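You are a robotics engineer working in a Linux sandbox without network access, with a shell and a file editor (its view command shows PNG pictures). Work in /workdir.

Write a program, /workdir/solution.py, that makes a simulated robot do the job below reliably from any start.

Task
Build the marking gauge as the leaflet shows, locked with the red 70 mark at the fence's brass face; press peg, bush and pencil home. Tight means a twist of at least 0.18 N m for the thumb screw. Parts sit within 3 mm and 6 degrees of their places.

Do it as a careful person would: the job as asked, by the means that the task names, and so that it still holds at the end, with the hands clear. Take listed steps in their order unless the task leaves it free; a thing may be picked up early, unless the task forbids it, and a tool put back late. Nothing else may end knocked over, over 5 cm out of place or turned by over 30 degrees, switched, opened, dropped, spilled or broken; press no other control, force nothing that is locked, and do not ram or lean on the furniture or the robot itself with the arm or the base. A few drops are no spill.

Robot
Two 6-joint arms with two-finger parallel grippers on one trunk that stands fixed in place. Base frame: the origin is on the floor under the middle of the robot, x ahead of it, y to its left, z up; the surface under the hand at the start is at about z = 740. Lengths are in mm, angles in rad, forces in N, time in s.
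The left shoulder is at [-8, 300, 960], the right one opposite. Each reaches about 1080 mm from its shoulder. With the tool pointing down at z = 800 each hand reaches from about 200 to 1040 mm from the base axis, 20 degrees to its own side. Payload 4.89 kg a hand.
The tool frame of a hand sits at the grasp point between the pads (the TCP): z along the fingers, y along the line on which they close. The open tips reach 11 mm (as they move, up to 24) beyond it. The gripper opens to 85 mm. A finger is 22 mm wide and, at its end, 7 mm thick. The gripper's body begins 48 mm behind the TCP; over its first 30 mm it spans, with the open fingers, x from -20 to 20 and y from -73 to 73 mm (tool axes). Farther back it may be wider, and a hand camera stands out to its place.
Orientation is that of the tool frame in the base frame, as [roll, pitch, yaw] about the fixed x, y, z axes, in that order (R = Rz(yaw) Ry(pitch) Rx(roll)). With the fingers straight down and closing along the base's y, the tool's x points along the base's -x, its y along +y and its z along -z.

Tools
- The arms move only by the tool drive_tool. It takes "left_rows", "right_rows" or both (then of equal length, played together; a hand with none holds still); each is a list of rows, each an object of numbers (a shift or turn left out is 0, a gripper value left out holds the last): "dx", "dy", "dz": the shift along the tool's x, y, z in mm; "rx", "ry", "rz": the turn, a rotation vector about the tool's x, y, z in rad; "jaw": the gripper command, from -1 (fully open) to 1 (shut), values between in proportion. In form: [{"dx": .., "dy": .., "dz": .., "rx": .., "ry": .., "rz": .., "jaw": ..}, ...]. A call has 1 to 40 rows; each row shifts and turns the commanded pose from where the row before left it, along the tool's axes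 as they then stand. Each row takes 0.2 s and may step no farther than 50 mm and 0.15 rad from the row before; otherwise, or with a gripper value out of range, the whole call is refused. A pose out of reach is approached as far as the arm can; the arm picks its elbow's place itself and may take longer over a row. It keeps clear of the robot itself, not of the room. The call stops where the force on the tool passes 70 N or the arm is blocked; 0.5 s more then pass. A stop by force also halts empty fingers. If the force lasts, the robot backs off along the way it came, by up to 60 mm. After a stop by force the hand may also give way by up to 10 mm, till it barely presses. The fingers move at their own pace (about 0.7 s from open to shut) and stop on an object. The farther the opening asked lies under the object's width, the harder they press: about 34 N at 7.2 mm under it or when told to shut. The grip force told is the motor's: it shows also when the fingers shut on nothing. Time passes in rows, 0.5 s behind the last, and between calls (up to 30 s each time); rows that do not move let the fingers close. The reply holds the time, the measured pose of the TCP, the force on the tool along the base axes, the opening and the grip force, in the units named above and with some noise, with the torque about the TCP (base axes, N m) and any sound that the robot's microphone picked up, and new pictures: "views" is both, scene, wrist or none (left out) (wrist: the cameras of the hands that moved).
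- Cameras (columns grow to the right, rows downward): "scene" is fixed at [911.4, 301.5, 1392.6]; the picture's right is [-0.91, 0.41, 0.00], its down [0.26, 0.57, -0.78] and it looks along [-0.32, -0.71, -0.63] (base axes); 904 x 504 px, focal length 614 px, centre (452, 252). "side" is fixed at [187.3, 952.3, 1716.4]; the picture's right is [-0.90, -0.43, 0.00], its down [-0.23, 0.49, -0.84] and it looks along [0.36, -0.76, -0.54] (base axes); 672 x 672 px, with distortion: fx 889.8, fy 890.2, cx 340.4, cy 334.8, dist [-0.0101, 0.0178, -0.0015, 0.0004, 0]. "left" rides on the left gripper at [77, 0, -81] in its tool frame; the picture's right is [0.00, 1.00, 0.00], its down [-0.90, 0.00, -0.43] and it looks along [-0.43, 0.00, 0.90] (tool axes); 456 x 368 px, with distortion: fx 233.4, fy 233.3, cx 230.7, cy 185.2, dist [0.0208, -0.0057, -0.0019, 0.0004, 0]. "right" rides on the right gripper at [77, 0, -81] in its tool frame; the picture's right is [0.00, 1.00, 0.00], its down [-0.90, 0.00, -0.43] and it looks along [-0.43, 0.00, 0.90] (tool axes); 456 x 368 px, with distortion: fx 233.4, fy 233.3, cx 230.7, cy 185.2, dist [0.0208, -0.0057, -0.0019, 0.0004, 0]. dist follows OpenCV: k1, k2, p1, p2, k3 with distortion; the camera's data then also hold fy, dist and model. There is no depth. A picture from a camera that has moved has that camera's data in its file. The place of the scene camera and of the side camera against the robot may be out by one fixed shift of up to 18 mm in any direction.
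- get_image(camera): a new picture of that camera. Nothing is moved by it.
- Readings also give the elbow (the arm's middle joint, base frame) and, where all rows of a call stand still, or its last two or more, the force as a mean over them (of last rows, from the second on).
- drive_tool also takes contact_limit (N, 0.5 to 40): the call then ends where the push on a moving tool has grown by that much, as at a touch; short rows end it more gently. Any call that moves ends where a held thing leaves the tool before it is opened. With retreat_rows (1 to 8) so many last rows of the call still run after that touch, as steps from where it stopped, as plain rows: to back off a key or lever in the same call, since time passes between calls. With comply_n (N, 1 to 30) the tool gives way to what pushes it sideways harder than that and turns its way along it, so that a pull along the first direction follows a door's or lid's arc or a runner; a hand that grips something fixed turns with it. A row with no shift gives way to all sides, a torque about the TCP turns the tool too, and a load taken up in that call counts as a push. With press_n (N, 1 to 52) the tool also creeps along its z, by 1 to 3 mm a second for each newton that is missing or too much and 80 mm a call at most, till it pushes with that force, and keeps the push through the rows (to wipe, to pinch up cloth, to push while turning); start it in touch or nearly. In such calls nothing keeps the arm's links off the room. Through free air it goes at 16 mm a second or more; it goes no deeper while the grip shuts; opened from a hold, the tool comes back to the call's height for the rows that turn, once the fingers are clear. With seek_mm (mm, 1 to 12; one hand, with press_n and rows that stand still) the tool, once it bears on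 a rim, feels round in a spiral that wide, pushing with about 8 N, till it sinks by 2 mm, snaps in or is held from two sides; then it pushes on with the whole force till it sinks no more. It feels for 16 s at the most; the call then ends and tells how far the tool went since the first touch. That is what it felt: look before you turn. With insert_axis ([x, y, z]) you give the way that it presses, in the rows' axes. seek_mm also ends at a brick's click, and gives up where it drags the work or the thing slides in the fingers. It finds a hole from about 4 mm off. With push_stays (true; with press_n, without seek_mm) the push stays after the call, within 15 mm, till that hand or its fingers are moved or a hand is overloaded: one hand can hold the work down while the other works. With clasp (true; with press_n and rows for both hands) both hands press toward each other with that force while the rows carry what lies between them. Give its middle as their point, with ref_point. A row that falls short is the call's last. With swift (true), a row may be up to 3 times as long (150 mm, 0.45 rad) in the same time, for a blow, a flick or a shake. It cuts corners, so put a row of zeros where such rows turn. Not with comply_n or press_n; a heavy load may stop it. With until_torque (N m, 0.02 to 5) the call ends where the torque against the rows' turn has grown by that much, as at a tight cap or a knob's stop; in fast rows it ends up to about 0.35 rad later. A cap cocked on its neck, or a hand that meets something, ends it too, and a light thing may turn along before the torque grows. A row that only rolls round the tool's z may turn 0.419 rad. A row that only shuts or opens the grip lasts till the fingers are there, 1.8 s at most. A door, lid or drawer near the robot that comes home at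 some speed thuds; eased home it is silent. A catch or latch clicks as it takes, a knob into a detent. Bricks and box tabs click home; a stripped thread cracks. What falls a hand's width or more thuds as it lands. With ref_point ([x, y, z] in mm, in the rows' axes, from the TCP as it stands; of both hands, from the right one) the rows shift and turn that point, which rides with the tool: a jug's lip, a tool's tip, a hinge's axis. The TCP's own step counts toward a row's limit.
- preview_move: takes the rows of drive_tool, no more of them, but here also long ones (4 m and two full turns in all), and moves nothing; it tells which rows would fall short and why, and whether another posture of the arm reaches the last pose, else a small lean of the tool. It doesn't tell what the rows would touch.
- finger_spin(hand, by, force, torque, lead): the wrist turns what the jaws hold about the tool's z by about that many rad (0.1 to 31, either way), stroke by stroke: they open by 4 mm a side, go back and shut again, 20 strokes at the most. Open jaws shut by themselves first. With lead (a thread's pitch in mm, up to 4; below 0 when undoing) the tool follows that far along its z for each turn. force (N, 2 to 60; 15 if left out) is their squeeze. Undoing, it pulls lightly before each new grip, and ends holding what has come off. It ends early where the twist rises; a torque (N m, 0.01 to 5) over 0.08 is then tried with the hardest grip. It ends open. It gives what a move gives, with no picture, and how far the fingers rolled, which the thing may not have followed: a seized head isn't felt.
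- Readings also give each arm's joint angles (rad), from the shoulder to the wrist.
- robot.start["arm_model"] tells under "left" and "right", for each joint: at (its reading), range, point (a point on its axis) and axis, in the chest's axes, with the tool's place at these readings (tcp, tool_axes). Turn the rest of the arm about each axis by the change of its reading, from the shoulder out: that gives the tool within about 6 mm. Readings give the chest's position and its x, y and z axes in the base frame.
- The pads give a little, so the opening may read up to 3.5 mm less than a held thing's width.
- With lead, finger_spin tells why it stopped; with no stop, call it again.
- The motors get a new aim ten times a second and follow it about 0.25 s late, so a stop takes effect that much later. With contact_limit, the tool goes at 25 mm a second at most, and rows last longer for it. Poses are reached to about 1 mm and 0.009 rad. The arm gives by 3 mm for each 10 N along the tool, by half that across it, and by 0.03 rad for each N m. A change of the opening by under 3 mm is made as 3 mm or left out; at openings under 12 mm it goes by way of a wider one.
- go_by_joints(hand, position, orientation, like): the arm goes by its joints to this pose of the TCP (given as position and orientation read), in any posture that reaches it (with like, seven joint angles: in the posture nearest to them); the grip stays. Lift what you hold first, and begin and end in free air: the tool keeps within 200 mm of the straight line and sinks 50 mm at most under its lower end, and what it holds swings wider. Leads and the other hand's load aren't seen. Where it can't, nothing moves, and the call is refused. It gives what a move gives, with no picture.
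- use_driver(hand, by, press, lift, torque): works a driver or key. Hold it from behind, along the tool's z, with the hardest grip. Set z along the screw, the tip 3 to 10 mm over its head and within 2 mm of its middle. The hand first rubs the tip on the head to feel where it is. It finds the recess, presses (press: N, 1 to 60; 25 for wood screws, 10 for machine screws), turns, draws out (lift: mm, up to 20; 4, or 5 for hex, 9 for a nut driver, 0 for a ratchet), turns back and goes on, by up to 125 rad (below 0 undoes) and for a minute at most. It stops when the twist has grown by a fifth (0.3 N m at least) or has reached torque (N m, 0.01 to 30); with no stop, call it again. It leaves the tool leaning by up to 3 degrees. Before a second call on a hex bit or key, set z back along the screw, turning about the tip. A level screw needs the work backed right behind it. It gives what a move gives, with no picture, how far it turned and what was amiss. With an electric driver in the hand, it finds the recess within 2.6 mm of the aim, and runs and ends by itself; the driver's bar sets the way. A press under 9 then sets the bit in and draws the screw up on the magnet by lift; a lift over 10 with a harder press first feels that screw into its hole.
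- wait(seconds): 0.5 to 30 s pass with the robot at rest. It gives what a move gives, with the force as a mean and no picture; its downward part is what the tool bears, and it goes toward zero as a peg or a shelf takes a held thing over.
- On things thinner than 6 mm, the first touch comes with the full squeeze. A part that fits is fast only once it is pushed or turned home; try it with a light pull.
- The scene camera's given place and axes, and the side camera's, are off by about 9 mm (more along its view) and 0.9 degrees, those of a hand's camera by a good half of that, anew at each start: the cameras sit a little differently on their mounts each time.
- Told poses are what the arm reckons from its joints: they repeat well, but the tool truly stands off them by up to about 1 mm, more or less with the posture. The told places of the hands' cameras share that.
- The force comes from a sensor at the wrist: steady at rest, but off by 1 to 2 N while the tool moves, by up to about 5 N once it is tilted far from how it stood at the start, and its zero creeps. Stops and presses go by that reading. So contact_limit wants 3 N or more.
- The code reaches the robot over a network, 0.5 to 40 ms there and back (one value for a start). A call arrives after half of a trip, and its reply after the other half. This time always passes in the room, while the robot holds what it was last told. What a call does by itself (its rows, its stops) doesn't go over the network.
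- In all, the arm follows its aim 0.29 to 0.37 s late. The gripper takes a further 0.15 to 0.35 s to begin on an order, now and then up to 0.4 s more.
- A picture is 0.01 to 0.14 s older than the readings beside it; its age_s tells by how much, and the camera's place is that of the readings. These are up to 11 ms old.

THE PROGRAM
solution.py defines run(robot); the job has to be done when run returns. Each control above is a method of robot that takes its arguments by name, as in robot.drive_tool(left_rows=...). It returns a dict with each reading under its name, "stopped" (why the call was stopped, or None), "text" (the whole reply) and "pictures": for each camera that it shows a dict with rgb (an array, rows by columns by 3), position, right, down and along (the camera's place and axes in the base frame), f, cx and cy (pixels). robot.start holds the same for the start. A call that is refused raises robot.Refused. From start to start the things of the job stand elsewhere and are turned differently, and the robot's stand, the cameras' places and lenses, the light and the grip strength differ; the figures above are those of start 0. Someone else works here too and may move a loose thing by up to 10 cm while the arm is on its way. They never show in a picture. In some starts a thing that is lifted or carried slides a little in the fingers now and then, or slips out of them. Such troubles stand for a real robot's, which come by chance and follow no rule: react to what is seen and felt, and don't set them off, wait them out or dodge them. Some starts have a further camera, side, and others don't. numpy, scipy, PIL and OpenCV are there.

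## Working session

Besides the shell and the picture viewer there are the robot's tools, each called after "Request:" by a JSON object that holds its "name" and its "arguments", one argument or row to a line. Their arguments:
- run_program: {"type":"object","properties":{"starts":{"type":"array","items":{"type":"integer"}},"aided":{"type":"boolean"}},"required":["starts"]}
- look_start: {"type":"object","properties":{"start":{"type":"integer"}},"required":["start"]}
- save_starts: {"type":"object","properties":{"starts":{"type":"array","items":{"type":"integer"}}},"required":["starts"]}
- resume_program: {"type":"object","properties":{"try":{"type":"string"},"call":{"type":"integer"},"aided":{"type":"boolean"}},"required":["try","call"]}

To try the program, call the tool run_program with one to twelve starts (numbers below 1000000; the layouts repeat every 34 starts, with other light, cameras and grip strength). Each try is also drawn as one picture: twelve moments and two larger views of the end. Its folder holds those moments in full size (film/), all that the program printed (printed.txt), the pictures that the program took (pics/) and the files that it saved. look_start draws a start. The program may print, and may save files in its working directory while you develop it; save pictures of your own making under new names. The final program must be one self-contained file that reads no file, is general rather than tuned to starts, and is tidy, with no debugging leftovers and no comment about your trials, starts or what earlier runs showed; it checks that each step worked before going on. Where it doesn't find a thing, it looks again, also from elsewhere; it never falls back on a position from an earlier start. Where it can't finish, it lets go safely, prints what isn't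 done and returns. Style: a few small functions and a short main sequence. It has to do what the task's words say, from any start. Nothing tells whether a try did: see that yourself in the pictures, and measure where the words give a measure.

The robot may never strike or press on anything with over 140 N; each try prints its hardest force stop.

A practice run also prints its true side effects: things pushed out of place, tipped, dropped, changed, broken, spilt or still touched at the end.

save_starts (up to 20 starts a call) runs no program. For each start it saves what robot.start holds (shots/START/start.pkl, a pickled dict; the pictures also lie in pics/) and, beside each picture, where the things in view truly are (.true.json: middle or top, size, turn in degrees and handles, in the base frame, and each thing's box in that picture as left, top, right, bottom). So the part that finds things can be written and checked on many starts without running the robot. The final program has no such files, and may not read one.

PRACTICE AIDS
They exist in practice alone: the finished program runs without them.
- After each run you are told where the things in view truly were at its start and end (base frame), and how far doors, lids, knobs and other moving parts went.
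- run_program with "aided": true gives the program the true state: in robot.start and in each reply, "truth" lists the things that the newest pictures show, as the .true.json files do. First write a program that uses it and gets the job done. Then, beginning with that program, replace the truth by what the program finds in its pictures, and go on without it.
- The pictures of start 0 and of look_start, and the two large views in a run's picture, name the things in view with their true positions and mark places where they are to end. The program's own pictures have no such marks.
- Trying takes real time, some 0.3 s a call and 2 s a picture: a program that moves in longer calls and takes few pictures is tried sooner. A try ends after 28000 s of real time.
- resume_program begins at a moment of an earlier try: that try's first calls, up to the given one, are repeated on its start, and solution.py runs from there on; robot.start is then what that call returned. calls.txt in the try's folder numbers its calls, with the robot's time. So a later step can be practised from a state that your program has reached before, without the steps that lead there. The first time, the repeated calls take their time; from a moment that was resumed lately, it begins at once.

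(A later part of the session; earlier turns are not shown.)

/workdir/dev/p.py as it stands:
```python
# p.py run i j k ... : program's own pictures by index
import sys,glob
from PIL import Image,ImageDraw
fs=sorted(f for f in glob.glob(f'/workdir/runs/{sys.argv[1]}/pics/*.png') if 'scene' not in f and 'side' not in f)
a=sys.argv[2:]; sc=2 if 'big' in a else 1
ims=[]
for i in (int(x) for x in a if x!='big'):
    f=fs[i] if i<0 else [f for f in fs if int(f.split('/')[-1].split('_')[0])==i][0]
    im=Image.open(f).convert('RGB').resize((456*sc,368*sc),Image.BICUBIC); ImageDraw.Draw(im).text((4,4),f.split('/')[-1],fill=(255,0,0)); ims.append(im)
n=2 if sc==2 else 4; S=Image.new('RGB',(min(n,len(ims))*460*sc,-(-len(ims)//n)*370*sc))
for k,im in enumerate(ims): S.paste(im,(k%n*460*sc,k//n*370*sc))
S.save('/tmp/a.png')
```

```bash
cd /workdir && cat src/e_handling.py
```

```text
# ---------------------------------------------------------------- taking and putting

OPEN = 14    # how much wider than a part the fingers open
HOVER = 60   # how far a hand stays back to look


def back(tool, by=HOVER):
    return tool @ frame(-Z * by)


def closings(shape, pose, axis):
    """The lines along which the fingers can close on a part; without an axis, the radial ones."""
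    if axis is None and abs(pose[2, 2]) > .9:
        return rod(1, [0]) @ pose[:3, :3].T
    if axis is None:
        return np.outer((1, -1), unit(np.cross(Z, pose[:3, 2])))
    slants = (0, .15, -.15, .3, -.3) if shape.round else (0,)
    return [unit(pose[:3, :3] @ axis + Z * slant) * sign for sign in (1, -1) for slant in slants]


def grasps(shape, pose, grips):
    """Ways to hold a part: a cost, the tool's pose and the width."""
    shifts = [*itertools.product([0], (0, 3, 5, 7, 9)), *itertools.product((6, -6), (5, 7.5)), (8, 10), (-8, 10)]
    for rank, (point, axis, width) in enumerate(grips):
        ways = [(pitch ** 2 / 150 + abs(across) + short,
                 frame(turn=Y * pitch * DEG) @ frame((across, 0, 13 - tip(width) - short)))
                for pitch in np.arange(-60, 61, 7.5) for across, short in shifts]
        for closing in closings(shape, pose, axis):
            along = unit(closing * closing[2] - Z)
            upright = frame(carry(pose, point), np.array([np.cross(closing, along), closing, along]).T)
            for cost, way in ways if abs(closing[2]) < .4 else ():
                tool = upright @ way
                yield cost + rank * 12 + 40 * abs(closing[2]) + 25 * max(-tool[2, 0], 0), tool, width


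def graspable(bench, name, tool, width):
    """Whether the right hand can come in to this pose, close on the part and lift it."""
    arm, wide = bench.right, min(width + OPEN, 85)
    return (all(bench.room(arm, shifted(tool, Z * up), width, {}, (name,)) > 0 for up in (0, 25, 50))
            and all(bench.room(arm, back(tool, by), wide, {}) > by / 15 for by in (0, 15, 35, HOVER)))


def puttable(bench, name, goal, tool, width):
    """Whether the right hand can bring the part down to the goal, let go of it and leave."""
    wide = min(width + OPEN, 85)
    stages = [(tool, width, 0), (tool, wide, 0), (shifted(tool, Z * 45), width, 6),
              (back(tool, 25), wide, 0), (back(tool), wide, 4)]
    return all(bench.room(bench.right, pose, gap, {}, (name,)) > spare for pose, gap, spare in stages)


def best_goal(bench, name, goals, hold, width, spin=0):
    """The goal to which the part is best brought with this hold."""
    ends = np.array(goals) @ hold
    fitting = np.flatnonzero((ends[:, 2, 2] < -.45) & (np.abs(ends[:, 2, 1]) < (.4 if SHAPES[name].round else 1)))
    for i in sorted(fitting, key=lambda i: abs(bench.right.spin(ends[i]) - spin / 3) + i / 100)[:30]:
        if puttable(bench, name, goals[i], ends[i], width):
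            return goals[i]


def choose(bench, name, goals, grips=None):
    """The best hold (the tool's pose in the part's frame) with which the part gets to a goal, its
    width and that goal."""
    pose, options = bench.parts[name], []
    for cost, tool, width in grasps(SHAPES[name], pose, grips or SHAPES[name].grips) if goals else ():
        ends = np.array(goals) @ inv(pose) @ tool
        lean = np.arccos(np.clip(-ends[:, 2, 2].min(), -1, 1)) / DEG
        misses = sum(tool[:3, 2] @ along > .97 for along in bench.tried)
        if lean < 63 and misses < 4:
            options.append((cost + lean ** 2 / 150 + misses // 2 * 40, tool, width))
    for _, tool, width in sorted(options, key=lambda option: option[0]):
        hold = inv(pose) @ tool
        if graspable(bench, name, tool, width):
            goal = best_goal(bench, name, goals, hold, width, bench.right.spin(tool))
            if goal is not None:
                return hold, width, goal


def all_round(pose):
    """A round part's pose at any turn about its own axis."""
    return [pose @ frame(turn=Z * turn * 15 * DEG) for turn in range(24)]


def vacant(bench, name, pose, margin):
    skin = carry(pose, SHAPES[name].skin)
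    return bench.space(np.c_[skin, [margin] * len(skin)], (name, 'bench')) > 0


def free_places(bench, name, suits=lambda: True, lean=None):
    """Poses on the bench in the open, of which suits() holds when the part is there."""
    x, now, found = bench.parts['holder'][0, 3], bench.parts[name], []
    stance = (leaning(lean) if lean else SHAPES[name].seeds[0][3])[0]
    for dx, y, yaw in box((-160, -110, -200), (-300, -250, -350, -200, -400), (135, 225, 90, 270, 45, 315, 180, 0)):
        pose = bench.parts[name] = resting(name, frame((x + dx, y, 0), Z * yaw * DEG) @ stance, bench.top)
        if len(found) < 12 and vacant(bench, name, pose, 40) and suits():
            found.append(pose)
    bench.parts[name] = now
    return [turn for pose in found for turn in (all_round(pose) if SHAPES[name].round else [pose])]


def spot(bench, arm, name, reach=0):
    """Looks at a part from where the hand is, and tells whether it is about where it was thought to be,
    or within reach of that along its x axis."""
    shape, covers, old, view = SHAPES[name], bench.covers(name), bench.pose(name), arm.look()
    poses = [fit(shape, old @ frame(X * x), [view], NEARBY, reaches=(8, 6, 4, 3, 2, 2), covers=covers)
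             for x in range(-reach, reach + 1, 8)]
    pose = max(poses, key=lambda pose: likeness(shape, pose, [view], covers))
    score, moved = likeness(shape, pose, [view], covers), (pose - old)[:3, 3]
    note('spot', arm.side, name, desc(name, pose), round(float(score), 2), 'moved', moved); truth(name)
    if score < max(.5 - .05 * len(bench.tried), .3) or np.linalg.norm(moved) > 8 + reach:
        return False
    if name in bench.mounted:
        bench.parts['beam'] = shifted(bench.parts['beam'], moved)
    else:
        bench.parts[name] = pose
    if not bench.mounted and (true := righted(name, pose, [view], .1)) is not pose:
        bench.parts[name] = true
        raise Trouble(f'the {name} stands the other way round')
    return True


def lose(bench, name, how):
    bench.mounted.pop(name, None)
    bench.lost.add(name)
    return Trouble(f'the {name} is not {how}')


def close_on(arm, tool, width, rough=False):
    """Comes in along the tool's axis and grips; tells whether the fingers found that width."""
    arm.move(back(tool, 25))
    arm.settle(back(tool, 25))
    if not arm.feel(tool, 8, 5):
        arm.settle(tool)
        arm.grip(0)
        note('gripped', arm.side, arm.gap, 'of', width, arm.force)
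        if abs(arm.gap + 1 - width) < 4 or rough and arm.gap > 3:
            return True
        arm.grip(width + OPEN)
    arm.move(back(arm.aim))


def take(bench, arm, name, hold, width, rough=False):
    note('take', name, 'hold', hold[:3, 3], 'width', width, 'along', (bench.parts[name] @ hold)[:3, 2] * 10)
    bench.tried.append((bench.parts[name] @ hold)[:3, 2])
    arm.grip(width + OPEN)
    bench.go(arm, back(bench.parts[name] @ hold))
    on_end = name == 'beam' and abs(bench.parts[name][2, 0]) > .7   # the hand has only just stood it so
    if not on_end and not spot(bench, arm, name):
        raise lose(bench, name, 'where it was')
    tool = bench.parts[name] @ hold
    if not close_on(arm, tool, width, rough):
        raise lose(bench, name, 'in the fingers')
    bench.tried.clear()
    off = inv(tool) @ arm.pose   # the fingers centre and square the part; the rest of this stays
    arm.load = {name: inv(hold @ frame(off[:3, 3] * (1, 0, 1), rotvec(off) * Y))}


def pick_up(bench, name, hold, width, goal, rough=False):
    take(bench, bench.right, name, hold, width, rough)
    bench.right.move(shifted(bench.right.aim, Z * (45 if name in ('peg', 'pencil') else 18)), step=15)
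    return goal


def bring_out(bench, name, places):
    """Moves a part into the open. A small one that no true grip gets at is taken from any side, and
    turns in the fingers."""
    shape, pose = SHAPES[name], bench.parts[name]
    rough = [(shape.seeds[0][1], closing @ pose[:3, :3], width) for width in (20, 36) for closing in rod(1, [0])[:12:2]]
    if chosen := choose(bench, name, places):
        put(bench, bench.right, pick_up(bench, name, *chosen))
    elif shape.round and (chosen := choose(bench, name, places, rough)):
        put(bench, bench.right, pick_up(bench, name, *chosen, rough=True))
        bench.recover(name)


def make_room(bench, name):
    """The left hand slides the gauge away from a part that may have rolled against it or under it."""
    gauge = bench.parts['beam']
    apart = (gauge - bench.parts.get(name, bench.parts['holder']))[0, 3]
    by = X * 50 * np.sign(apart)
    if (name in bench.lost or abs(apart) < 120) and -115 < (shifted(gauge, by) - bench.workplace())[0, 3] < 65:
        bench.left.move(shifted(bench.left.aim, by), step=8)
        bench.left.ease()
        bench.parts['beam'] = shifted(gauge, by)


def fetch(bench, name, goals, grips=None):
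    """Picks a part up so that it can be brought to one of the goals, which is handed back."""
    def direct():
        return choose(bench, name, goals, grips)

    if name not in bench.lost:
        if not direct():
            rolled = name == 'beam' and bench.parts[name][2, 2] < .7   # stood on end, it shows its flanks
            places = free_places(bench, name, direct, 90 if rolled else None)
            if bench.parts[name][2, 2] < -.9 and not choose(bench, name, places):   # on its head, with no room to turn
                bring_out(bench, name, free_places(bench, name, lean=180))
            bring_out(bench, name, places)
        if chosen := direct():
            return pick_up(bench, name, *chosen)
    if bench.mounted:
        make_room(bench, name)
    raise lose(bench, name, 'found where it can be gripped')


def let_go(bench, arm):
    bench.parts.update({name: arm.pose @ pose for name, pose in arm.load.items()})
    arm.load = {}
    arm.grip(arm.gap + OPEN)
    arm.move(back(arm.aim), step=20)


def put(bench, arm, goal):
    """Sets the held part down on the bench."""
    (name, held), = arm.load.items()
    tool = goal @ inv(held)
    bench.go(arm, shifted(tool, Z * 18))
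    arm.feel(shifted(tool, Z * -6), 4, 2)
    let_go(bench, arm)
    bench.parts[name] = goal


def tidy(bench):
    """After a mishap: empties the hands, and looks for what is lost."""
    for arm in (bench.left, bench.right):
        for name, held in arm.load.items():
            pose = bench.pose(name)
            if arm.gap < 3:
                let_go(bench, arm)
            elif SHAPES[name].round:
                arm.move(shifted(arm.aim, Z * 40), step=15)
                places = free_places(bench, name, lean=60) + free_places(bench, name)
                goal = best_goal(bench, name, places, inv(held), arm.gap)
                if goal is None:
                    raise Trouble(f'no place for the {name} is free')
                put(bench, arm, goal)
            else:
                arm.feel(shifted(arm.aim, (resting(name, pose, bench.top - 6) - pose)[:3, 3]), 4, 2)
                let_go(bench, arm)
            bench.parts[name] = resting(name, bench.parts[name], bench.top)
            bench.lost.add(name)
    if bench.lost and not bench.mounted:
        bench.park(bench.left)
    for name in sorted(bench.lost):
        bench.recover(name)
```

```bash
cd /workdir && cat src/f_job.py
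```

```text
# ---------------------------------------------------------------- the job

FENCE_HOLD = down((0, 0, 9.5))                     # the right hand from above, its camera behind
BEAM_HOLD = down((94.5, 0, 14.5), 0, -52.5 * DEG)  # the left hand at an end, its camera along the scale
STROKE = (-2.9, .7)                                # the right wrist's turns that clear the left hand
PITCH, TIGHT = 1.25, .27                           # the screw's thread (mm) and twist (N m)
# Above its seat: where a part's tip meets its hole, and where the part is let go of. Then its grips.
ENTRIES = {'screw': (19.3, 7, [((0, 0, 8), None, 26)]), 'peg': (16, 5, SHAPES['peg'].grips[:1]),
           'bush': (18, 7, [((0, 0, 11), None, 21)]), 'pencil': (41, 13, SHAPES['pencil'].grips)}


def lay_out(bench):
    """Stands the fence at the workplace, and lays the beam before it."""
    work = bench.workplace()
    goals = {'fence': work, 'beam': work @ frame((140, 0, BEAM_TOP - FENCE_TOP))}
    if bench.lost & set(goals):
        raise Trouble('the fence or the beam is not found')
    near_edge = {name: carry(pose, SHAPES[name].points).min(0) - work[:3, 3] for name, pose in bench.parts.items()}
    for name in {'screw', 'bush'} - bench.lost:
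        if near_edge[name][0] < 70 or near_edge[name][2] + FENCE_TOP > 8:
            bring_out(bench, name, free_places(bench, name))
    for name in ('fence', 'beam') if near_edge['fence'][0] < 70 else ('beam', 'fence'):
        corners = SHAPES[name].points
        if np.abs(carry(bench.parts[name], corners) - carry(goals[name], corners)).max() > 8:
            if not vacant(bench, name, goals[name], 6):
                bring_out(bench, name, free_places(bench, name))
                raise Trouble(f'the place for the {name} was taken')
            put(bench, bench.right, fetch(bench, name, [goals[name]]))


def read_mark(bench):
    return mark_error(bench.left.look(), bench.left.pose @ inv(BEAM_HOLD))


def set_mark(bench):
    """While the right hand holds the fence, slides the beam so that the mark just shows at the face."""
    left, off = bench.left, read_mark(bench)
    if abs(off) > .8:
        left.move(shifted(left.aim, (left.pose @ inv(BEAM_HOLD))[:3, 0] * off * .8), step=3)


def probe(arm, tool, way, depth, across, offsets):
    """From a pose of the tool 8 mm before a hole, pushes the held part straight in by this depth.
    Where it meets the rim, it draws back and tries beside. Hands back the pose that it went in from."""
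    (name, held), = arm.load.items()
    end = carry(held, X * -100 if name == 'beam' else np.zeros(3))
    other = arm.other.pose
    for offset in sorted(offsets, key=np.linalg.norm):
        start = shifted(tool, across * offset[0] + np.cross(way, across) * offset[1])
        arm.move(start, step=10)
        arm.settle(start, end)
        blocked = arm.feel(shifted(start, way * (8 + depth)), 9, 2)
        if blocked and name in ('peg', 'bush'):   # close fits, in a gauge that no longer gives
            note('peck failed', offset, (arm.pose - start)[:3, 3] @ way - 8)
            arm.seek(way)
        if not blocked or (arm.pose - start)[:3, 3] @ way > 8 + depth - 1:
            return start
        note('peck failed', offset, (arm.pose - start)[:3, 3] @ way - 8); truth(name, 'fence', 'beam')
        arm.move(start, step=10)
        arm.other.settle(other, within=1)
    arm.move(shifted(tool, way * -15))
    raise Trouble(f'the {name} does not go into its hole')


def pass_beam(bench):
    """The right hand holds the fence, and the left hand pushes the beam through it."""
    def before(distance):
        return slot @ frame(X * (100 + FACE + distance)) @ inv(left.load['beam'])

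    left, right = bench.left, bench.right
    lay_out(bench)
    take(bench, right, 'fence', FENCE_HOLD, 65)
    take(bench, left, 'beam', BEAM_HOLD, 22)
    slot = shifted(bench.pose('fence'), Z * (left.top - right.top))
    left.move(before(25), before(8), step=10)
    view, beam = left.look(), bench.pose('beam')
    seen = fit(SHAPES['fence'], slot, [view], (2, 2, .02, .02, .02, .1), covers=[(SHAPES['beam'], beam)])
    seen_beam = fit(SHAPES['beam'], beam, [view], (1, 1, .02, .02, .02, 1), reaches=(4, 3, 2, 2))
    note('slot', slot[:3, 3], 'seen', seen[:3, 3], 'end', carry(beam, X * -100), 'seen', carry(seen_beam, X * -100)); truth('fence', 'beam')
    slot = shifted(slot, (seen - slot)[:3, 3] - carry(seen_beam - beam, X * -100))
    start = probe(left, before(8), -slot[:3, 0], 9, Z, itertools.product((0, 1.6, -1.6, 3.2, -3.2), (0, 1.7, -1.7)))
    if left.feel(shifted(start, slot[:3, 0] * -(8 + 100 + MARK)), 20, 5):
        left.move(shifted(start, slot[:3, 0] * 15), step=10)
        raise Trouble('the beam sticks in the fence')
    set_mark(bench)
    note('inserted', left.force, right.force); truth('fence', 'beam')
    let_go(bench, right)
    bench.parts['beam'] = bench.parts['fence'] @ inv(frame(SEATS['fence']))
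    left.load, bench.mounted = {}, {'fence': 0}
    left.ease()


def insert(bench, name):
    """Sets a round part into its hole in the gauge and lets go of it."""
    arm, (mouth, stop, grips) = bench.right, ENTRIES[name]
    goal = fetch(bench, name, all_round(bench.seat(name, stop)), grips)
    tool = shifted(goal, Z * (mouth + 8 - stop)) @ inv(arm.load[name])
    bench.go(arm, shifted(tool, Z * 12))
    arm.move(tool, step=10); bench.left.look(); arm.look(); note('over hole', desc(name, bench.pose(name)), 'beam', desc('beam', bench.pose('beam'))); truth(name, 'beam', 'fence')
    offsets = itertools.product((0, 1.9, -1.9, 3.8, -3.8), (0, 2, -2))
    probe(arm, tool, -Z, mouth - stop, unit(np.cross(Z, tool[:3, 1])), offsets)
    let_go(bench, arm)
    bench.mounted[name] = LOOSE.get(name, 0)


def over(bench, name, height, spin=-1.2):
    """The upright tool with its fingertips this high over the top of a mounted part."""
    tool = down(carry(bench.pose(name), Z * (SHAPES[name].points[:, 2].max() + height + tip(15))))
    return tool @ frame(turn=Z * (spin - bench.right.spin(tool)))


def grip_head(bench, name, spin=-1.2):
    arm, width = bench.right, SHAPES[name].grips[0][2]
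    arm.grip(width + OPEN)
    bench.go(arm, back(over(bench, name, -10, spin), 45))
    seen = spot(bench, arm, name)
    if not close_on(arm, over(bench, name, -10, spin), width):
        raise Trouble(f'the {name} is not in the fingers') if seen else lose(bench, name, 'in its hole')


def run_down(bench):
    """Turns the screw with a light grip till it bears on the beam. The turning draws the fence to
    the hand's axis, so the mark is set anew at each stroke."""
    arm, stroke = bench.right, STROKE[1] - STROKE[0]
    for _ in range(12):
        arm.grip(22)
        set_mark(bench)
        arm.move(shifted(arm.aim, Z * -PITCH * stroke / (2 * np.pi)))
        seated = arm.twist(stroke, until_torque=.1)
        arm.grip(34)
        arm.twist((np.mean(STROKE) if seated else STROKE[0]) - arm.spin(arm.aim))
        if seated:
            return


def slacken(arm):
    """Undoes the screw till the beam slides freely."""
    for end in (STROKE[1], STROKE[1], STROKE[0]):
        turn = STROKE[0] - arm.spin(arm.aim)
        arm.grip(0)
        arm.twist(turn)
        arm.grip(34)
        arm.move(shifted(arm.aim, Z * -PITCH * turn / (2 * np.pi)))
        arm.twist(end - STROKE[0])


def tighten(arm):
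    """Turns the screw with the hardest grip till it is tight, and tells the twist that it took."""
    arm.grip(0)
    arm.drive([{}] * 4)
    zero = arm.torque[2]
    arm.twist(STROKE[1] + .3 - arm.spin(arm.aim), .05, until_torque=.12)
    for _ in range(10):
        arm.drive([{}] * 4)
        note('twist', arm.torque[2] - zero, arm.spin(arm.pose) * 10)
        if arm.torque[2] - zero > TIGHT:
            break
        arm.twist(.05)
    return arm.torque[2] - zero


def lock(bench):
    """Screws the thumb screw in, and tightens it with the mark at the brass face."""
    left, arm = bench.left, bench.right
    bench.go(arm, down(bench.seat('screw', 95)[:3, 3]))
    spot(bench, arm, 'fence', 48)
    if 'screw' not in bench.mounted:
        insert(bench, 'screw')
    grip_head(bench, 'screw', STROKE[0])
    bench.mounted['screw'] = 0
    try:
        strayed = (BEAM_HOLD @ inv(left.pose) @ bench.parts['beam'])[0, 3]
        if abs(strayed) > 5:
            left.move(shifted(left.aim, bench.parts['beam'][:3, 0] * strayed), step=5)
        for _ in range(3):
            run_down(bench)
            twist, off = tighten(arm), read_mark(bench)
            note('locked', twist * 100, 'off', off); truth('fence', 'beam', 'screw')
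            if twist < .22:
                raise lose(bench, 'screw', 'tight')
            if abs(off) < 1.4:
                return
            slacken(arm)
        raise Trouble('the mark does not stay at the brass face')
    finally:
        let_go(bench, arm)


def is_fast(bench, name):
    """Tries a part with a light pull."""
    arm = bench.right
    grip_head(bench, name)
    start = arm.aim
    held = arm.feel(shifted(start, Z * 8), 5, 1)
    if not held:
        arm.feel(start, 8, 1)
    let_go(bench, arm)
    return held


def press_in(bench, name):
    """Puts a part into its hole and presses it with the shut fingers till it snaps home."""
    left, arm = bench.left, bench.right
    if name not in bench.mounted:
        bench.go(arm, down(bench.seat(name, 95)[:3, 3]))
        spot(bench, arm, 'beam')
        insert(bench, name)
    arm.grip(0)
    bench.go(arm, over(bench, name, 25))
    arm.settle(over(bench, name, 25))
    arm.snapped, level = False, left.pose
    touched = arm.feel(over(bench, name, -6), 4, 2)
    height = (arm.pose - over(bench, name, 0))[2, 3]
    note('touch', height)
    for force in (30, 36, 42) if touched and height < 10 else ():
        arm.drive([{}] * 12, press_n=force)
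        if arm.snapped:
            break
    truth(name, 'beam')
    arm.follow(arm.line(arm.aim, shifted(arm.aim, Z * 60), 12))
    arm.aim = arm.pose
    left.settle(level)
    left.ease()
    if not touched:
        raise lose(bench, name, 'in its hole')
    if height >= 10:
        bench.parts[name] = bench.seat(name, bench.mounted.pop(name) + height)
        raise Trouble(f'the {name} is cocked in its hole')
    if not arm.snapped and not is_fast(bench, name):
        raise Trouble(f'the {name} is not pressed home')


def turn_gauge(bench):
    """Turns the gauge by its screw, in the tightening sense, so that the left hand gets the peg's end."""
    def clear():
        return np.linalg.norm((bench.parts['bush'] - bench.parts['beam'])[:2, 3]) > 125

    left, right = bench.left, bench.right
    if 'bush' not in bench.lost and not clear():
        bring_out(bench, 'bush', free_places(bench, 'bush', clear))
    grip_head(bench, 'screw', STROKE[0] + .2)
    if bench.parts['beam'][1, 0] > 0:
        let_go(bench, left)
        right.twist(np.pi, .2)
        bench.parts['beam'] = bench.parts['beam'] @ HALF_TURN
    try:
        left.grip(22 + OPEN)
        spot(bench, left, 'beam')
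        beam = shifted(bench.parts['beam'], Z * (left.top - right.top))
        if not close_on(left, beam @ HALF_TURN @ BEAM_HOLD, 22):
            raise Trouble('the left hand did not get hold of the gauge')
    finally:
        let_go(bench, right)


STEPS = [('finding the parts', Bench.explore), ('beam through the fence', pass_beam),
         ('thumb screw tight at the mark', lock), ('peg', lambda bench: press_in(bench, 'peg')),
         ('turning the gauge', turn_gauge), ('bush', lambda bench: press_in(bench, 'bush')),
         ('pencil', lambda bench: press_in(bench, 'pencil'))]


def attempt(bench, *actions, times=14):
    """Does the actions, and after a mishap all of them anew; tells whether they got done."""
    for _ in range(times):
        try:
            for action in actions:
                action(bench)
            return True
        except (Trouble, bench.robot.Refused) as trouble:
            note('TROUBLE', trouble)
            print(f'Mishap: {trouble}.')


def leave(bench, arm):
    """Lets go and takes the hand away."""
    let_go(bench, arm)
    arm.move(shifted(arm.aim, Z * 60))


def run(robot):
    bench = Bench(robot)
    for number, (_, step) in enumerate(STEPS):
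        note('STEP', _)
        if not attempt(bench, tidy, step):
            print('Not done:', '; '.join(words for words, _ in STEPS[number:]))
            attempt(bench, tidy, times=1)
            break
        save_state(bench, f'step{number}')
    for arm in (bench.right, bench.left):
        attempt(bench, functools.partial(leave, arm=arm), times=2)
```

```bash
cd /workdir && python3 dev/p.py 054_start222 052 054 057 061 127 132 297 307 312 320 323 373; awk 'NR>=105 && NR<=130' runs/054_start222/calls.txt | tr '\n' ';'; echo; awk 'NR>=270 && NR<=330' runs/054_start222/calls.txt | tr '\n' ';'; ls runs/054_start222/pics | grep png | tr '\n' ' '
```

```text
105 180.4 s drive_tool;106 184.6 s drive_tool;107 184.6 s get_image;108 188.1 s drive_tool;109 188.2 s get_image;110 189.6 s drive_tool;111 189.6 s get_image;112 191.1 s drive_tool;113 191.1 s get_image;114 192.6 s drive_tool;115 192.6 s get_image;116 201.1 s drive_tool;117 201.1 s get_image;118 202.8 s drive_tool;119 202.8 s get_image;120 204.6 s drive_tool;121 204.6 s get_image;122 206.3 s drive_tool;123 206.3 s get_image;124 208.0 s drive_tool;125 208.1 s get_image;126 209.7 s drive_tool;127 209.7 s get_image;128 211.4 s drive_tool;129 211.4 s get_image;130 213.3 s drive_tool;
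270 398.2 s drive_tool;271 400.6 s drive_tool;272 405.6 s drive_tool;273 405.7 s get_image;274 406.7 s drive_tool;275 408.2 s drive_tool;276 409.7 s drive_tool;277 410.9 s drive_tool;278 412.1 s drive_tool;279 416.4 s drive_tool;280 416.4 s get_image;281 419.1 s drive_tool;282 422.4 s drive_tool;283 422.4 s get_image;284 423.5 s drive_tool;285 424.5 s drive_tool;286 425.5 s drive_tool;287 426.5 s drive_tool;288 427.5 s drive_tool;289 429.2 s drive_tool;290 430.2 s drive_tool;291 431.2 s drive_tool;292 432.2 s drive_tool;293 433.2 s drive_tool;294 434.7 s drive_tool;295 435.9 s drive_tool;296 438.5 s drive_tool;297 441.3 s drive_tool;298 442.6 s drive_tool;299 444.2 s drive_tool;300 445.0 s drive_tool;301 447.1 s drive_tool;302 447.1 s get_image;303 448.2 s drive_tool;304 450.0 s drive_tool;305 451.4 s drive_tool;306 452.6 s drive_tool;307 459.5 s drive_tool;308 460.8 s drive_tool;309 461.8 s drive_tool;310 462.8 s drive_tool;311 463.8 s drive_tool;312 464.8 s drive_tool;313 466.7 s drive_tool;314 467.7 s drive_tool;315 468.8 s drive_tool;316 471.6 s drive_tool;317 473.0 s drive_tool;318 474.4 s drive_tool;319 475.2 s drive_tool;320 479.3 s drive_tool;321 479.3 s get_image;322 480.4 s drive_tool;323 482.0 s drive_tool;324 483.0 s drive_tool;325 484.1 s drive_tool;326 485.1 s drive_tool;327 486.1 s drive_tool;328 487.5 s drive_tool;329 488.9 s drive_tool;330 488.9 s get_image;000_left.png 000_right.png 000_scene.png 000_side.png 005_right.png 007_right.png 010_right.png 012_right.png 014_right.png 017_right.png 019_right.png 022_right.png 025_right.png 028_right.png 030_right.png 032_right.png 035_right.png 037_right.png 039_right.png 042_right.png 044_right.png 046_right.png 052_left.png 054_left.png 057_left.png 059_left.png 061_left.png 064_left.png 066_left.png 069_left.png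 075_right.png 094_right.png 110_right.png 127_left.png 132_right.png 135_right.png 137_right.png 139_right.png 141_right.png 144_right.png 146_right.png 148_right.png 150_right.png 152_right.png 154_right.png 156_right.png 159_right.png 161_right.png 162_right.png 164_right.png 166_right.png 169_right.png 171_right.png 174_right.png 178_right.png 185_right.png 187_right.png 190_right.png 192_right.png 194_right.png 196_right.png 198_right.png 200_right.png 203_right.png 205_right.png 207_right.png 209_right.png 211_right.png 213_right.png 217_right.png 223_right.png 225_right.png 227_right.png 230_right.png 232_right.png 235_right.png 237_right.png 240_right.png 242_right.png 244_right.png 246_right.png 248_right.png 250_right.png 252_right.png 254_right.png 256_right.png 259_right.png 261_right.png 263_right.png 265_right.png 268_right.png 282_right.png 297_left.png 307_left.png 312_left.png 320_right.png 323_right.png 343_right.png 363_right.png 373_left.png 380_left.png 387_left.png 395_left.png 401_left.png 408_left.png 415_left.png 421_left.png 427_left.png 439_left.png 443_right.png 446_right.png 472_right.png 489_left.png 501_right.png 505_right.png 535_right.png 538_right.png 
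```

View /tmp/a.png

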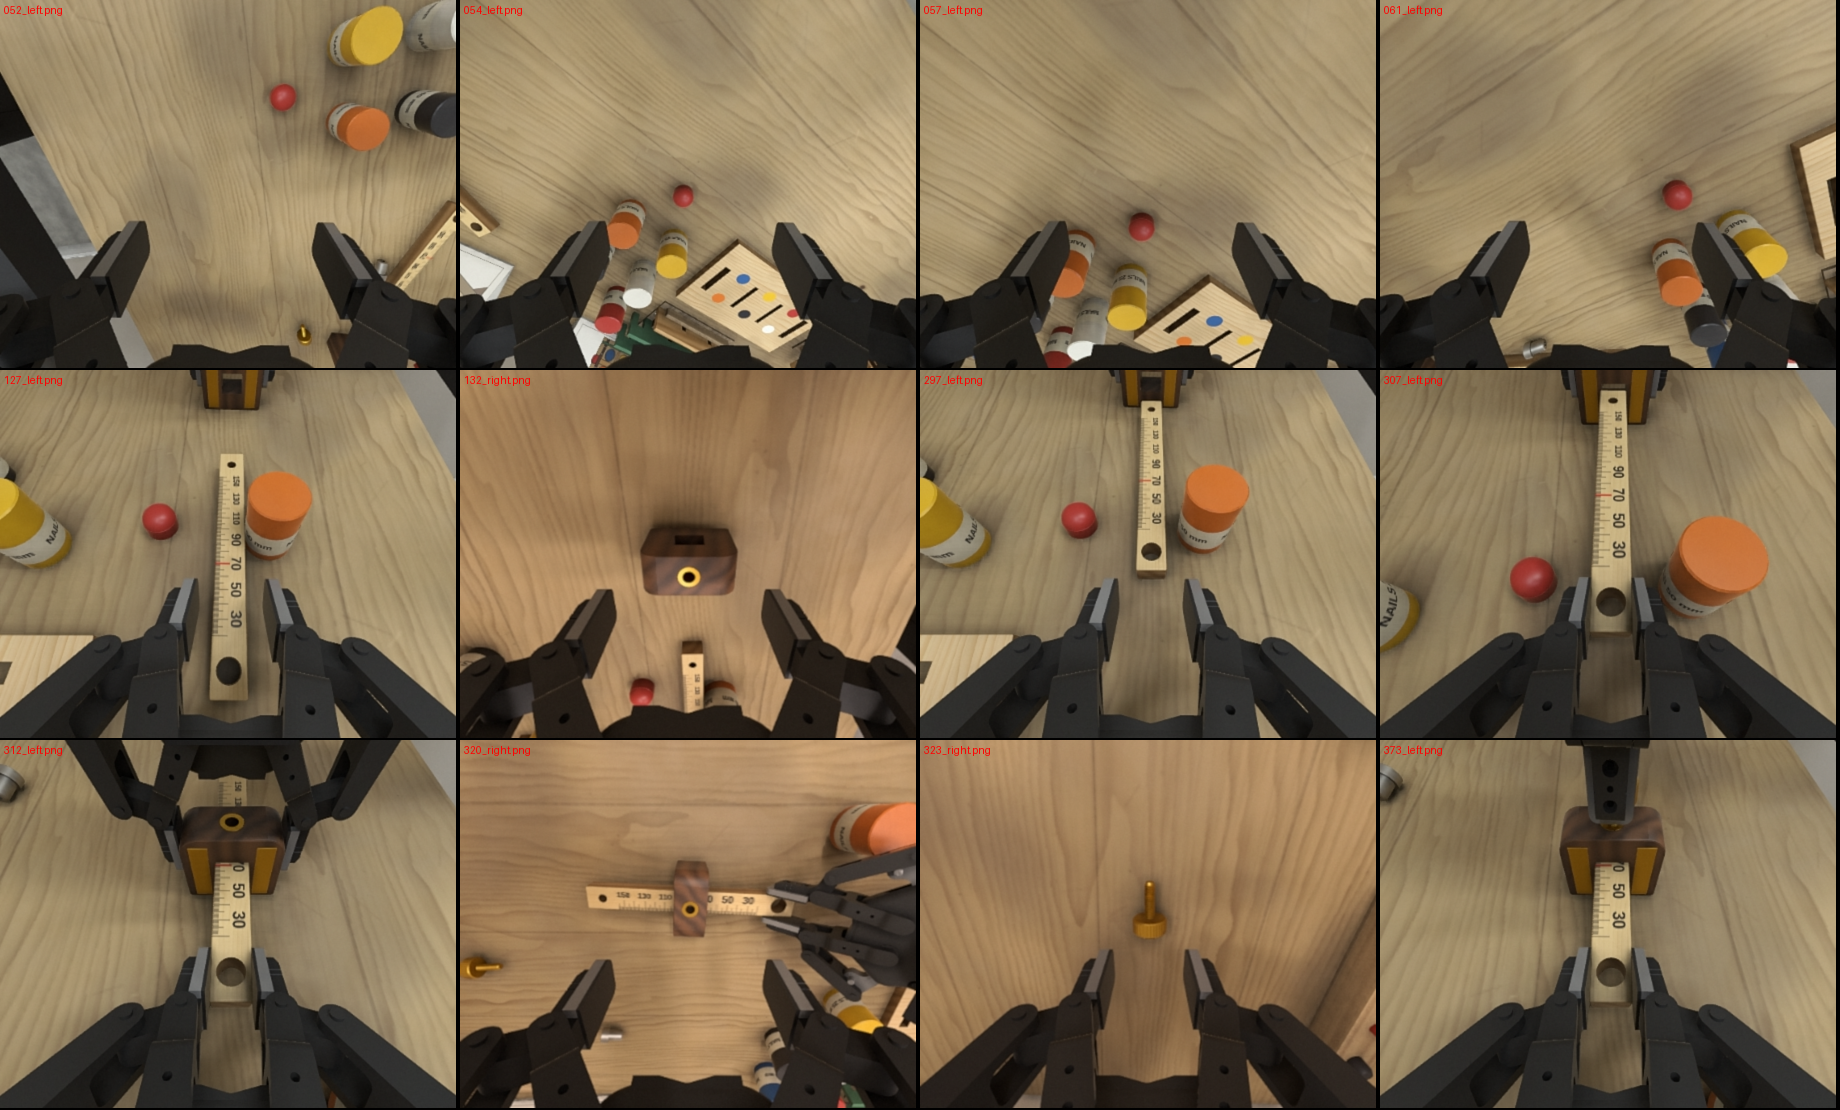

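```bash
cd /workdir && python3 dev/p.py 054_start222 028 030 032 075 big; ls runs/054_start222/film; cat src/b_vision.py
```

```text
00_0s.png
01_39s.png
02_61s.png
03_106s.png
04_133s.png
05_188s.png
06_243s.png
07_336s.png
08_416s.png
09_569s.png
10_673s.png
11_785s.png


# ---------------------------------------------------------------- seeing

class View:
    """A picture of a hand camera, with its colours taken relative to the bench's."""

    def __init__(self, picture, tcp, mount, wood=None, hands=()):
        axes = np.array([picture['right'], picture['down'], picture['along']]).T
        self.told = frame(tcp, Rotation.from_matrix(axes).as_matrix())
        self.pose = self.told @ mount
        self.lens = np.array([[picture['f'], 0, picture['cx'] - .5],
                              [0, picture.get('fy', picture['f']), picture['cy'] - .5], [0, 0, 1]])
        self.dist = np.array(picture.get('dist', np.zeros(5)), float)
        self.log = np.log(cv2.GaussianBlur(picture['rgb'].astype(np.float32), (0, 0), .6) + 8)
        self.wood = np.median(self.log[:240], axis=(0, 1)) if wood is None else wood
        self.colours = colour_maps(self.log - self.wood.astype(np.float32))
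        self.free = np.ones(self.log.shape[:2], np.float32)
        for ball in hands:
            depth = self.depth(ball[:3])
            if depth > ball[3] + 10:
                cv2.circle(self.free, self.project(ball[:3]).round().astype(int).tolist(),
                           int(1.1 * picture['f'] * ball[3] / depth + 1), 0, -1)

    def depth(self, points):
        return (points - self.pose[:3, 3]) @ self.pose[:3, 2]

    def project(self, points):
        local = (np.asarray(points, float) - self.pose[:3, 3]) @ self.pose[:3, :3]
        x, y = (np.clip(local[..., i] / np.maximum(local[..., 2], 1), -2, 2) for i in (0, 1))
        k1, k2, p1, p2, k3 = self.dist
        r = x * x + y * y
        grow = 1 + r * (k1 + r * (k2 + r * k3))
        bent = np.stack([x * grow + 2 * p1 * x * y + p2 * (r + 2 * x * x),
                         y * grow + 2 * p2 * x * y + p1 * (r + 2 * y * y)], -1)
        return bent * np.diag(self.lens)[:2] + self.lens[:2, 2]

    def rays(self, pixels):
        flat = cv2.undistortPoints(np.reshape(pixels, (-1, 1, 2)).astype(float), self.lens, self.dist)
        return np.c_[flat[:, 0], np.ones(len(flat))]


def colour_maps(log):
    """For each colour a map that rises by about 1 from the bench to that colour."""
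    light, red, yellow = log.mean(2), log[..., 0] - log[..., 1], log[..., 1] - log[..., 2]
    grey = np.tanh(np.maximum(-(red + yellow), 0) / .16)
    glare = np.clip(-red / .1, 0, 1) * np.clip(light / .15 - 1, 0, 1) * np.clip(1.5 + yellow / .15, 0, 1)
    return {'walnut': np.clip(red / .12, 0, 1) * .8 + np.clip((-light - .5) / .8, 0, 1),
            'brass': np.maximum(np.clip(yellow / .6, 0, 1), glare),
            'red': np.clip((red - np.maximum(yellow, 0) / 2) / .55, 0, 1), 'steel': grey,
            'black': np.maximum(-light - .2, 0) / .6 + grey * .3,
            'dark': -light / .6, 'pale': light / .3, 'beech': np.clip(red / .06, 0, 1) * light / .3,
            'foreign': np.hypot(red / .1, yellow / .13)}


def sample(image, pixels):
    pixels = np.asarray(pixels, np.float32).reshape(len(pixels), -1, 2)
    return cv2.remap(image, pixels[..., 0], pixels[..., 1], cv2.INTER_LINEAR)


def on_level(camera, rays, z):
    """Where rays of a camera meet the level plane at height z."""
    along = rays @ camera[:3, :3].T
    return camera[:3, 3] + along * ((z - camera[2, 3]) / along[:, 2:])


def level_grid(xs, ys, z, step=1):
    x, y = np.meshgrid(np.arange(*xs, step), np.arange(*ys, step), indexing='ij')
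    return np.stack([x, y, np.full(x.shape, z)], -1)


def grain_matches(a, b, grid, reach, half=20):
    """Patches of the bench that two views both show: their rays in each, and weights."""
    maps, seen = [], np.ones(grid.shape[:2], bool)
    for view in (a, b):
        pixels = view.project(grid)
        light = sample(view.colours['pale'], pixels)
        maps.append(cv2.GaussianBlur(light, (0, 0), 1) - cv2.GaussianBlur(light, (0, 0), 4))
        seen &= cv2.erode(sample(view.free, pixels), np.ones((9, 9))) > .5
    found, edge = [], half + reach
    for i, j in itertools.product(*(range(edge, n - edge, 30) for n in seen.shape)):
        patch = np.s_[i - half:i + half + 1, j - half:j + half + 1]
        if not seen[patch].all():
            continue
        likeness = cv2.matchTemplate(maps[1][i - edge:i + edge + 1, j - edge:j + edge + 1],
                                     maps[0][patch], cv2.TM_CCOEFF_NORMED)
        u, v = np.unravel_index(likeness.argmax(), likeness.shape)
        if likeness[u, v] < .7 or min(u, v) == 0 or max(u, v) == 2 * reach:
            continue
        s = likeness[u - 1:u + 2, v - 1:v + 2].astype(float)
        twist = (s[0, 2] + s[2, 0] - s[0, 0] - s[2, 2]) / 4
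        sharp = np.array([[2 * s[1, 1] - s[0, 1] - s[2, 1], twist], [twist, 2 * s[1, 1] - s[1, 0] - s[1, 2]]])
        if np.linalg.eigvalsh(sharp)[0] > 1e-3:
            peak = np.linalg.solve(2 * sharp, [s[2, 1] - s[0, 1], s[1, 2] - s[1, 0]]) + (u, v) - reach
            found.append((grid[i, j], grid[i, j] + (*peak, 0), np.linalg.cholesky(5 * sharp).T))
    if found:
        here, there, weights = map(np.array, zip(*found))
        return a, a.rays(a.project(here)), b, b.rays(b.project(there)), weights


def fit_mount(views, mount, xs, ys, top):
    """The camera's mount and the bench's height at which all views agree about the grain."""
    def misses(guess):
        mount, top = frame(guess[:3], guess[3:6]), guess[6]
        return np.concatenate([
            np.einsum('nij,nj->ni', weights, (on_level(a.told @ mount, from_a, top)
                                              - on_level(b.told @ mount, from_b, top))[:, :2]).ravel()
            for a, from_a, b, from_b, weights in pairs])

    guess = np.r_[mount[:3, 3], rotvec(mount), top]
    for reach, slack in ((18, 1), (6, .3), (3, .2)):
        grid = level_grid(xs, ys, guess[6])
        pairs = [pair for a, b in itertools.combinations(views, 2) if (pair := grain_matches(a, b, grid, reach))]
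        if len(pairs) < len(views):
            raise Trouble('too little of the bench is seen to calibrate a camera')
        guess = least_squares(misses, guess, loss='cauchy', f_scale=slack, x_scale=[1] * 3 + [.005] * 3 + [1]).x
        for view in views:
            view.pose = view.told @ frame(guess[:3], guess[3:6])
    if np.median(np.abs(misses(guess))) > .4:
        raise Trouble('the views of the bench do not agree')
    return frame(guess[:3], guess[3:6]), guess[6]


def hull(pixels):
    """The corners' numbers, and the sides' lengths and outward normals."""
    order = cv2.convexHull(pixels.astype(np.float32), returnPoints=False).ravel()
    sides = np.roll(pixels[order], -1, 0) - pixels[order]
    lengths = np.maximum(np.hypot(*sides.T), 1e-6)
    return order, lengths, sides[:, ::-1] * (1, -1) / lengths[:, None]


def within(pixels, corners, margin):
    order, _, normals = hull(corners)
    return ((pixels @ normals.T - (corners[order] * normals).sum(1)).max(1) < margin) & (len(order) > 2)


def outlines(shape, pose, view, covers=()):
    """The marks' visible edges: colour, points in the part's frame, pixels and normals."""
    marks = [(points, colour, side, view.project(carry(pose, points))) for points, colour, side in shape.marks
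             if side is None or unit(carry(inv(pose), view.pose[:3, 3]) - points.mean(0)) @ side > .2]
    for points, colour, side, corners in marks:
        order, lengths, normals = hull(corners)
        ends = np.cumsum(lengths)
        count = int(np.clip(ends[-1] / 3, 12, 90))
        along = (np.arange(count) + .5) * ends[-1] / count
        index = np.searchsorted(ends, along)
        back = ((ends[index] - along) / lengths[index])[:, None]
        spots = points[order[index]] * back + points[np.roll(order, -1)[index]] * (1 - back)
        pixels, normals = view.project(carry(pose, spots)), normals[index]
        keep = np.minimum(*(sample(view.free, pixels + normals * out)[:, 0] for out in (0, 2))) > .9
        for other in marks:
            if side is None and other[1:3] == (colour, None) and other[0] is not points:
                keep &= ~within(pixels, other[3], 1.5)
        for other, place in covers:
            sight = np.linspace(carry(pose, spots), view.pose[:3, 3], 40)[1:24]
            keep &= other.distance(place, sight.reshape(-1, 3)).reshape(23, -1).min(0) > 1
        if keep.any():
            yield colour, spots[keep], pixels[keep], normals[keep]


def likeness(shape, pose, views, covers=()):
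    """From 0 to 1: how much of the part's outline the views show at this pose."""
    total, weight = 0, 1
    for view in views:
        for colour, _, pixels, normals in outlines(shape, pose, view, covers):
            insets = np.array([[1.8], [4]] if colour == 'steel' else [[1.8]])   # steel flanks mirror the bench
            inner = sample(view.colours[colour], pixels[:, None] - normals[:, None] * insets)
            outer = sample(view.colours[colour], pixels + normals * 1.8)
            total += np.clip((inner - outer) / .5, -.3, 1).mean() * len(pixels) ** .5
            weight += len(pixels) ** .5
    return total / weight


def fit(shape, pose, views, slack, axes=np.eye(4), reaches=(6, 4, 3, 2, 2), covers=()):
    """Moves the pose till its edges lie on those in the views. slack: how far it is likely to be
    off along (mm) and about (degrees) the given axes."""
    slack, axes = np.multiply(slack, [1] * 3 + [DEG] * 3), axes[:3, :3]
    moved = np.zeros(6)
    for reach in reaches:
        normal, pull = np.diag(slack ** -2.), -moved / slack ** 2
        steps = np.arange(-reach, reach + .1, .5)
        for view in views:
            for colour, spots, pixels, normals in outlines(shape, pose, view, covers):
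                line = pixels[:, None] + normals[:, None] * steps[:, None]
                fall = (sample(view.colours[colour], line - normals[:, None] * .75)
                        - sample(view.colours[colour], line + normals[:, None] * .75))
                fall = np.maximum(fall, 0) * (sample(view.free, line) > .9) + 1e-6
                best = (np.minimum(fall, .6) + .1 * fall) * np.exp(-.5 * (steps / reach) ** 2)
                near = fall ** 3 * (np.abs(steps - steps[best.argmax(1), None]) < 1.6)
                miss = (near * steps).sum(1) / near.sum(1)
                weight = np.minimum(fall.max(1) / .3, 1) ** 2 / (1 + (miss / (.35 * reach)) ** 2)
                points = carry(pose, spots)
                ways = [*axes.T, *(np.cross(axis, points - pose[:3, 3]) for axis in axes.T)]
                slope = np.array([((view.project(points + way * 1e-3) - pixels) * normals).sum(1) * 1e3
                                  for way in ways])
                normal += slope * weight @ slope.T
                pull += slope * weight @ miss
        step = np.linalg.solve(normal, pull)
        moved += step
        pose = shifted(turned(pose, axes @ step[3:], pose[:3, 3]), axes @ step[:3])
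    return pose


ON_BENCH = (10, 10, .02, .02, .02, 20)
NEARBY = (4, 4, .02, .02, .02, 5)


def resting(name, pose, top):
    """The pose raised or lowered till the part touches the bench."""
    return shifted(pose, Z * (top - carry(pose, SHAPES[name].points)[:, 2].min()))


def patches(view, colour, area, top):
    """Rays to patches of this colour and about this size, with the way they stretch."""
    strength = view.colours[colour]
    if colour in ('dark', 'black'):
        strength = cv2.morphologyEx(strength, cv2.MORPH_TOPHAT, np.ones((35, 35))) * .6
    mask = cv2.morphologyEx((strength * view.free > .55).astype(np.uint8), cv2.MORPH_OPEN, np.ones((3, 3)))
    count, labels, stats, middles = cv2.connectedComponentsWithStats(mask)
    for i in range(1, count):
        ray = view.rays(middles[i])
        depth = view.depth(on_level(view.pose, ray, top + 15)[0])
        if 0 < depth < 450 and .25 < stats[i, 4] * (depth / view.lens[0, 0]) ** 2 / area < 2.5:
            spread = on_level(view.pose, view.rays(np.argwhere(labels == i)[:, ::-1]), top + 15)
            yield ray, heading(np.linalg.eigh(np.cov(spread[:, :2].T))[1][:, 1])


def nearest(views, place, count):
    """The nearest views that have this place in plain sight."""
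    showing = [view for view in views if view.depth(place) > 0
               and sample(view.free, view.project(place + box((-8, 8), (-8, 8), [0]))).min() > .9]
    return sorted(showing, key=lambda view: np.linalg.norm(view.pose[:3, 3] - place))[:count]


def guesses(name, seed, view, ray, stretch, top):
    """Poses that put a seed of the part on this ray. A mere hole does not tell which way the part lies."""
    shape, (colour, point, _, stances) = SHAPES[name], seed
    turns = np.linspace(0, 2 * np.pi, 120 if colour == 'dark' else 8, endpoint=False)
    for stance, turn in itertools.product(stances, turns):
        pose = resting(name, frame(turn=Z * (stretch + turn)) @ stance, top)
        pose = shifted(pose, on_level(view.pose, ray, carry(pose, point)[2])[0] - carry(pose, point))
        if colour == 'dark':
            yield pose
        elif turn == 0 or not shape.round or abs(pose[2, 2]) < .9:
            yield fit(shape, pose, [view], ON_BENCH, reaches=(6, 4) if shape.round else (18, 12, 6, 4))


def search(name, views, top, trust=lambda place: 1, covers=()):
    """The pose that explains the views best, and its likeness, weighted by the trust in its place."""
    shape, tried = SHAPES[name], []
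    for view, seed in itertools.product(views, shape.seeds):
        for ray, stretch in patches(view, seed[0], seed[2], top):
            place = on_level(view.pose, ray, top + 15)[0]
            if (weight := trust(place)) and view in nearest(views, place, 3):
                scored = [(weight * likeness(shape, pose, [view]), weight, pose, view)
                          for pose in guesses(name, seed, view, ray, stretch, top)]
                tried += sorted(scored, key=lambda guess: -guess[0])[:3]
    best = None, 0
    for _, weight, pose, view in sorted(tried, key=lambda guess: -guess[0])[:12]:
        near = nearest(views, pose[:3, 3], 3) or [view]
        pose = fit(shape, pose, near, ON_BENCH, reaches=(7, 5, 4, 3, 2), covers=covers)
        best = max(best, (pose, weight * likeness(shape, pose, near, covers)), key=lambda found: found[1])
    return best


def brass_lead(fence, views):
    """Above 0 if the views show the brass strips on the side where this pose of the fence has them."""
    lead = 0
    for view, side in itertools.product(views, (1, -1)):
        facing = unit(carry(inv(fence), view.pose[:3, 3]) - side * FACE * X)[0] * side
        pixels = view.project(carry(fence, box([side * FACE], (-23, -19, 19, 23), (-15, -5, 5, 15))))
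        if facing > .15 and sample(view.free, pixels).min() > .9:
            lead += side * facing * (np.median(sample(view.colours['brass'], pixels)) - .25)
    return lead


def shows_underside(beam, views):
    """Whether the face that is taken for the scale is the beam's plain one, which is redder."""
    face = carry(beam, box(np.arange(-60, 61, 3), (-5, 0, 5), [BEAM_TOP]))
    tints = [sample(view.colours['walnut'], pixels)[sample(view.free, pixels) > .9]
             for view in views for pixels in [view.project(face)] if beam[2, 2] > .7]
    return sum(map(len, tints)) > 30 and np.median(np.concatenate(tints)) > .28


def righted(name, pose, views, doubt=0):
    """The pose itself, unless the views show a wooden part the other way round or the other way up."""
    shape = SHAPES[name]
    if not shape.round:
        other = pose @ turned(frame(), Z * np.pi, shape.points.mean(0))
        if name == 'fence':
            lead = brass_lead(pose, views)
        else:
            lead = likeness(shape, pose, views) - likeness(shape, other, views)
        pose = other if lead < -doubt else pose
    return pose @ frame(turn=X * np.pi) if name == 'beam' and shows_underside(pose, views) else pose


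def mark_error(view, beam):
    """How far the red mark has gone past the fence's brass face. If it is hidden, at least 1.5."""
    def peak(profile):
        weights = np.maximum(profile - profile.max() / 2, 0) * (np.abs(xs - xs[profile.argmax()]) < 2)
        return xs @ weights / weights.sum()

    xs = np.arange(MARK + 25, MARK - 20, -.2)
    pixels = view.project(carry(beam, box(xs, np.arange(-9, 10), [BEAM_TOP]))).reshape(len(xs), -1, 2)
    red, green = (np.exp(sample(view.log[..., i], pixels)) for i in (0, 1))
    face = peak(-np.gradient(np.log(np.percentile(red, 85, axis=1)))) + .8   # the view goes a little into the slot
    tint = red / np.median(red[:25]) - green / np.median(green[:25])
    tint = (tint[:, 1:6].mean(1) - tint[:, 11:].mean(1)) * (xs > face - 2)
    note('      mark', round(face, 1), round(peak(tint), 1), round(float(tint.max()), 2))
    return face - peak(tint) if tint.max() > .07 else max(face - MARK - .5, 1.5)


def covered(views, grid):
    """Which points of a level grid the views show, but none as bare wood."""
    seen = np.array([sample(view.free, view.project(grid)) > .9 for view in views])
    wood = np.array([sample(view.colours['foreign'], view.project(grid)) < 1 for view in views])
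    return (seen.any(0) & ~(seen & wood).any(0)).astype(np.uint8)


def border(views, grid):
    """The line at which the bare bench ends along the grid's rows: a point on it, and its direction."""
    mask = cv2.morphologyEx(covered(views, grid), cv2.MORPH_OPEN, np.ones((3, 7)))
    points = grid[np.arange(len(grid)), mask.argmax(1)][mask.any(1)]
    lines = [(a, unit(b - a)) for a, b in itertools.combinations(points[::5], 2)]
    votes = [(np.abs(np.cross(points - point, way)[:, 2]) < 2).sum() for point, way in lines]
    if max(votes, default=0) < len(grid) / 3:
        raise Trouble('the edge of the free bench is not seen')
    return lines[np.argmax(votes)]
```

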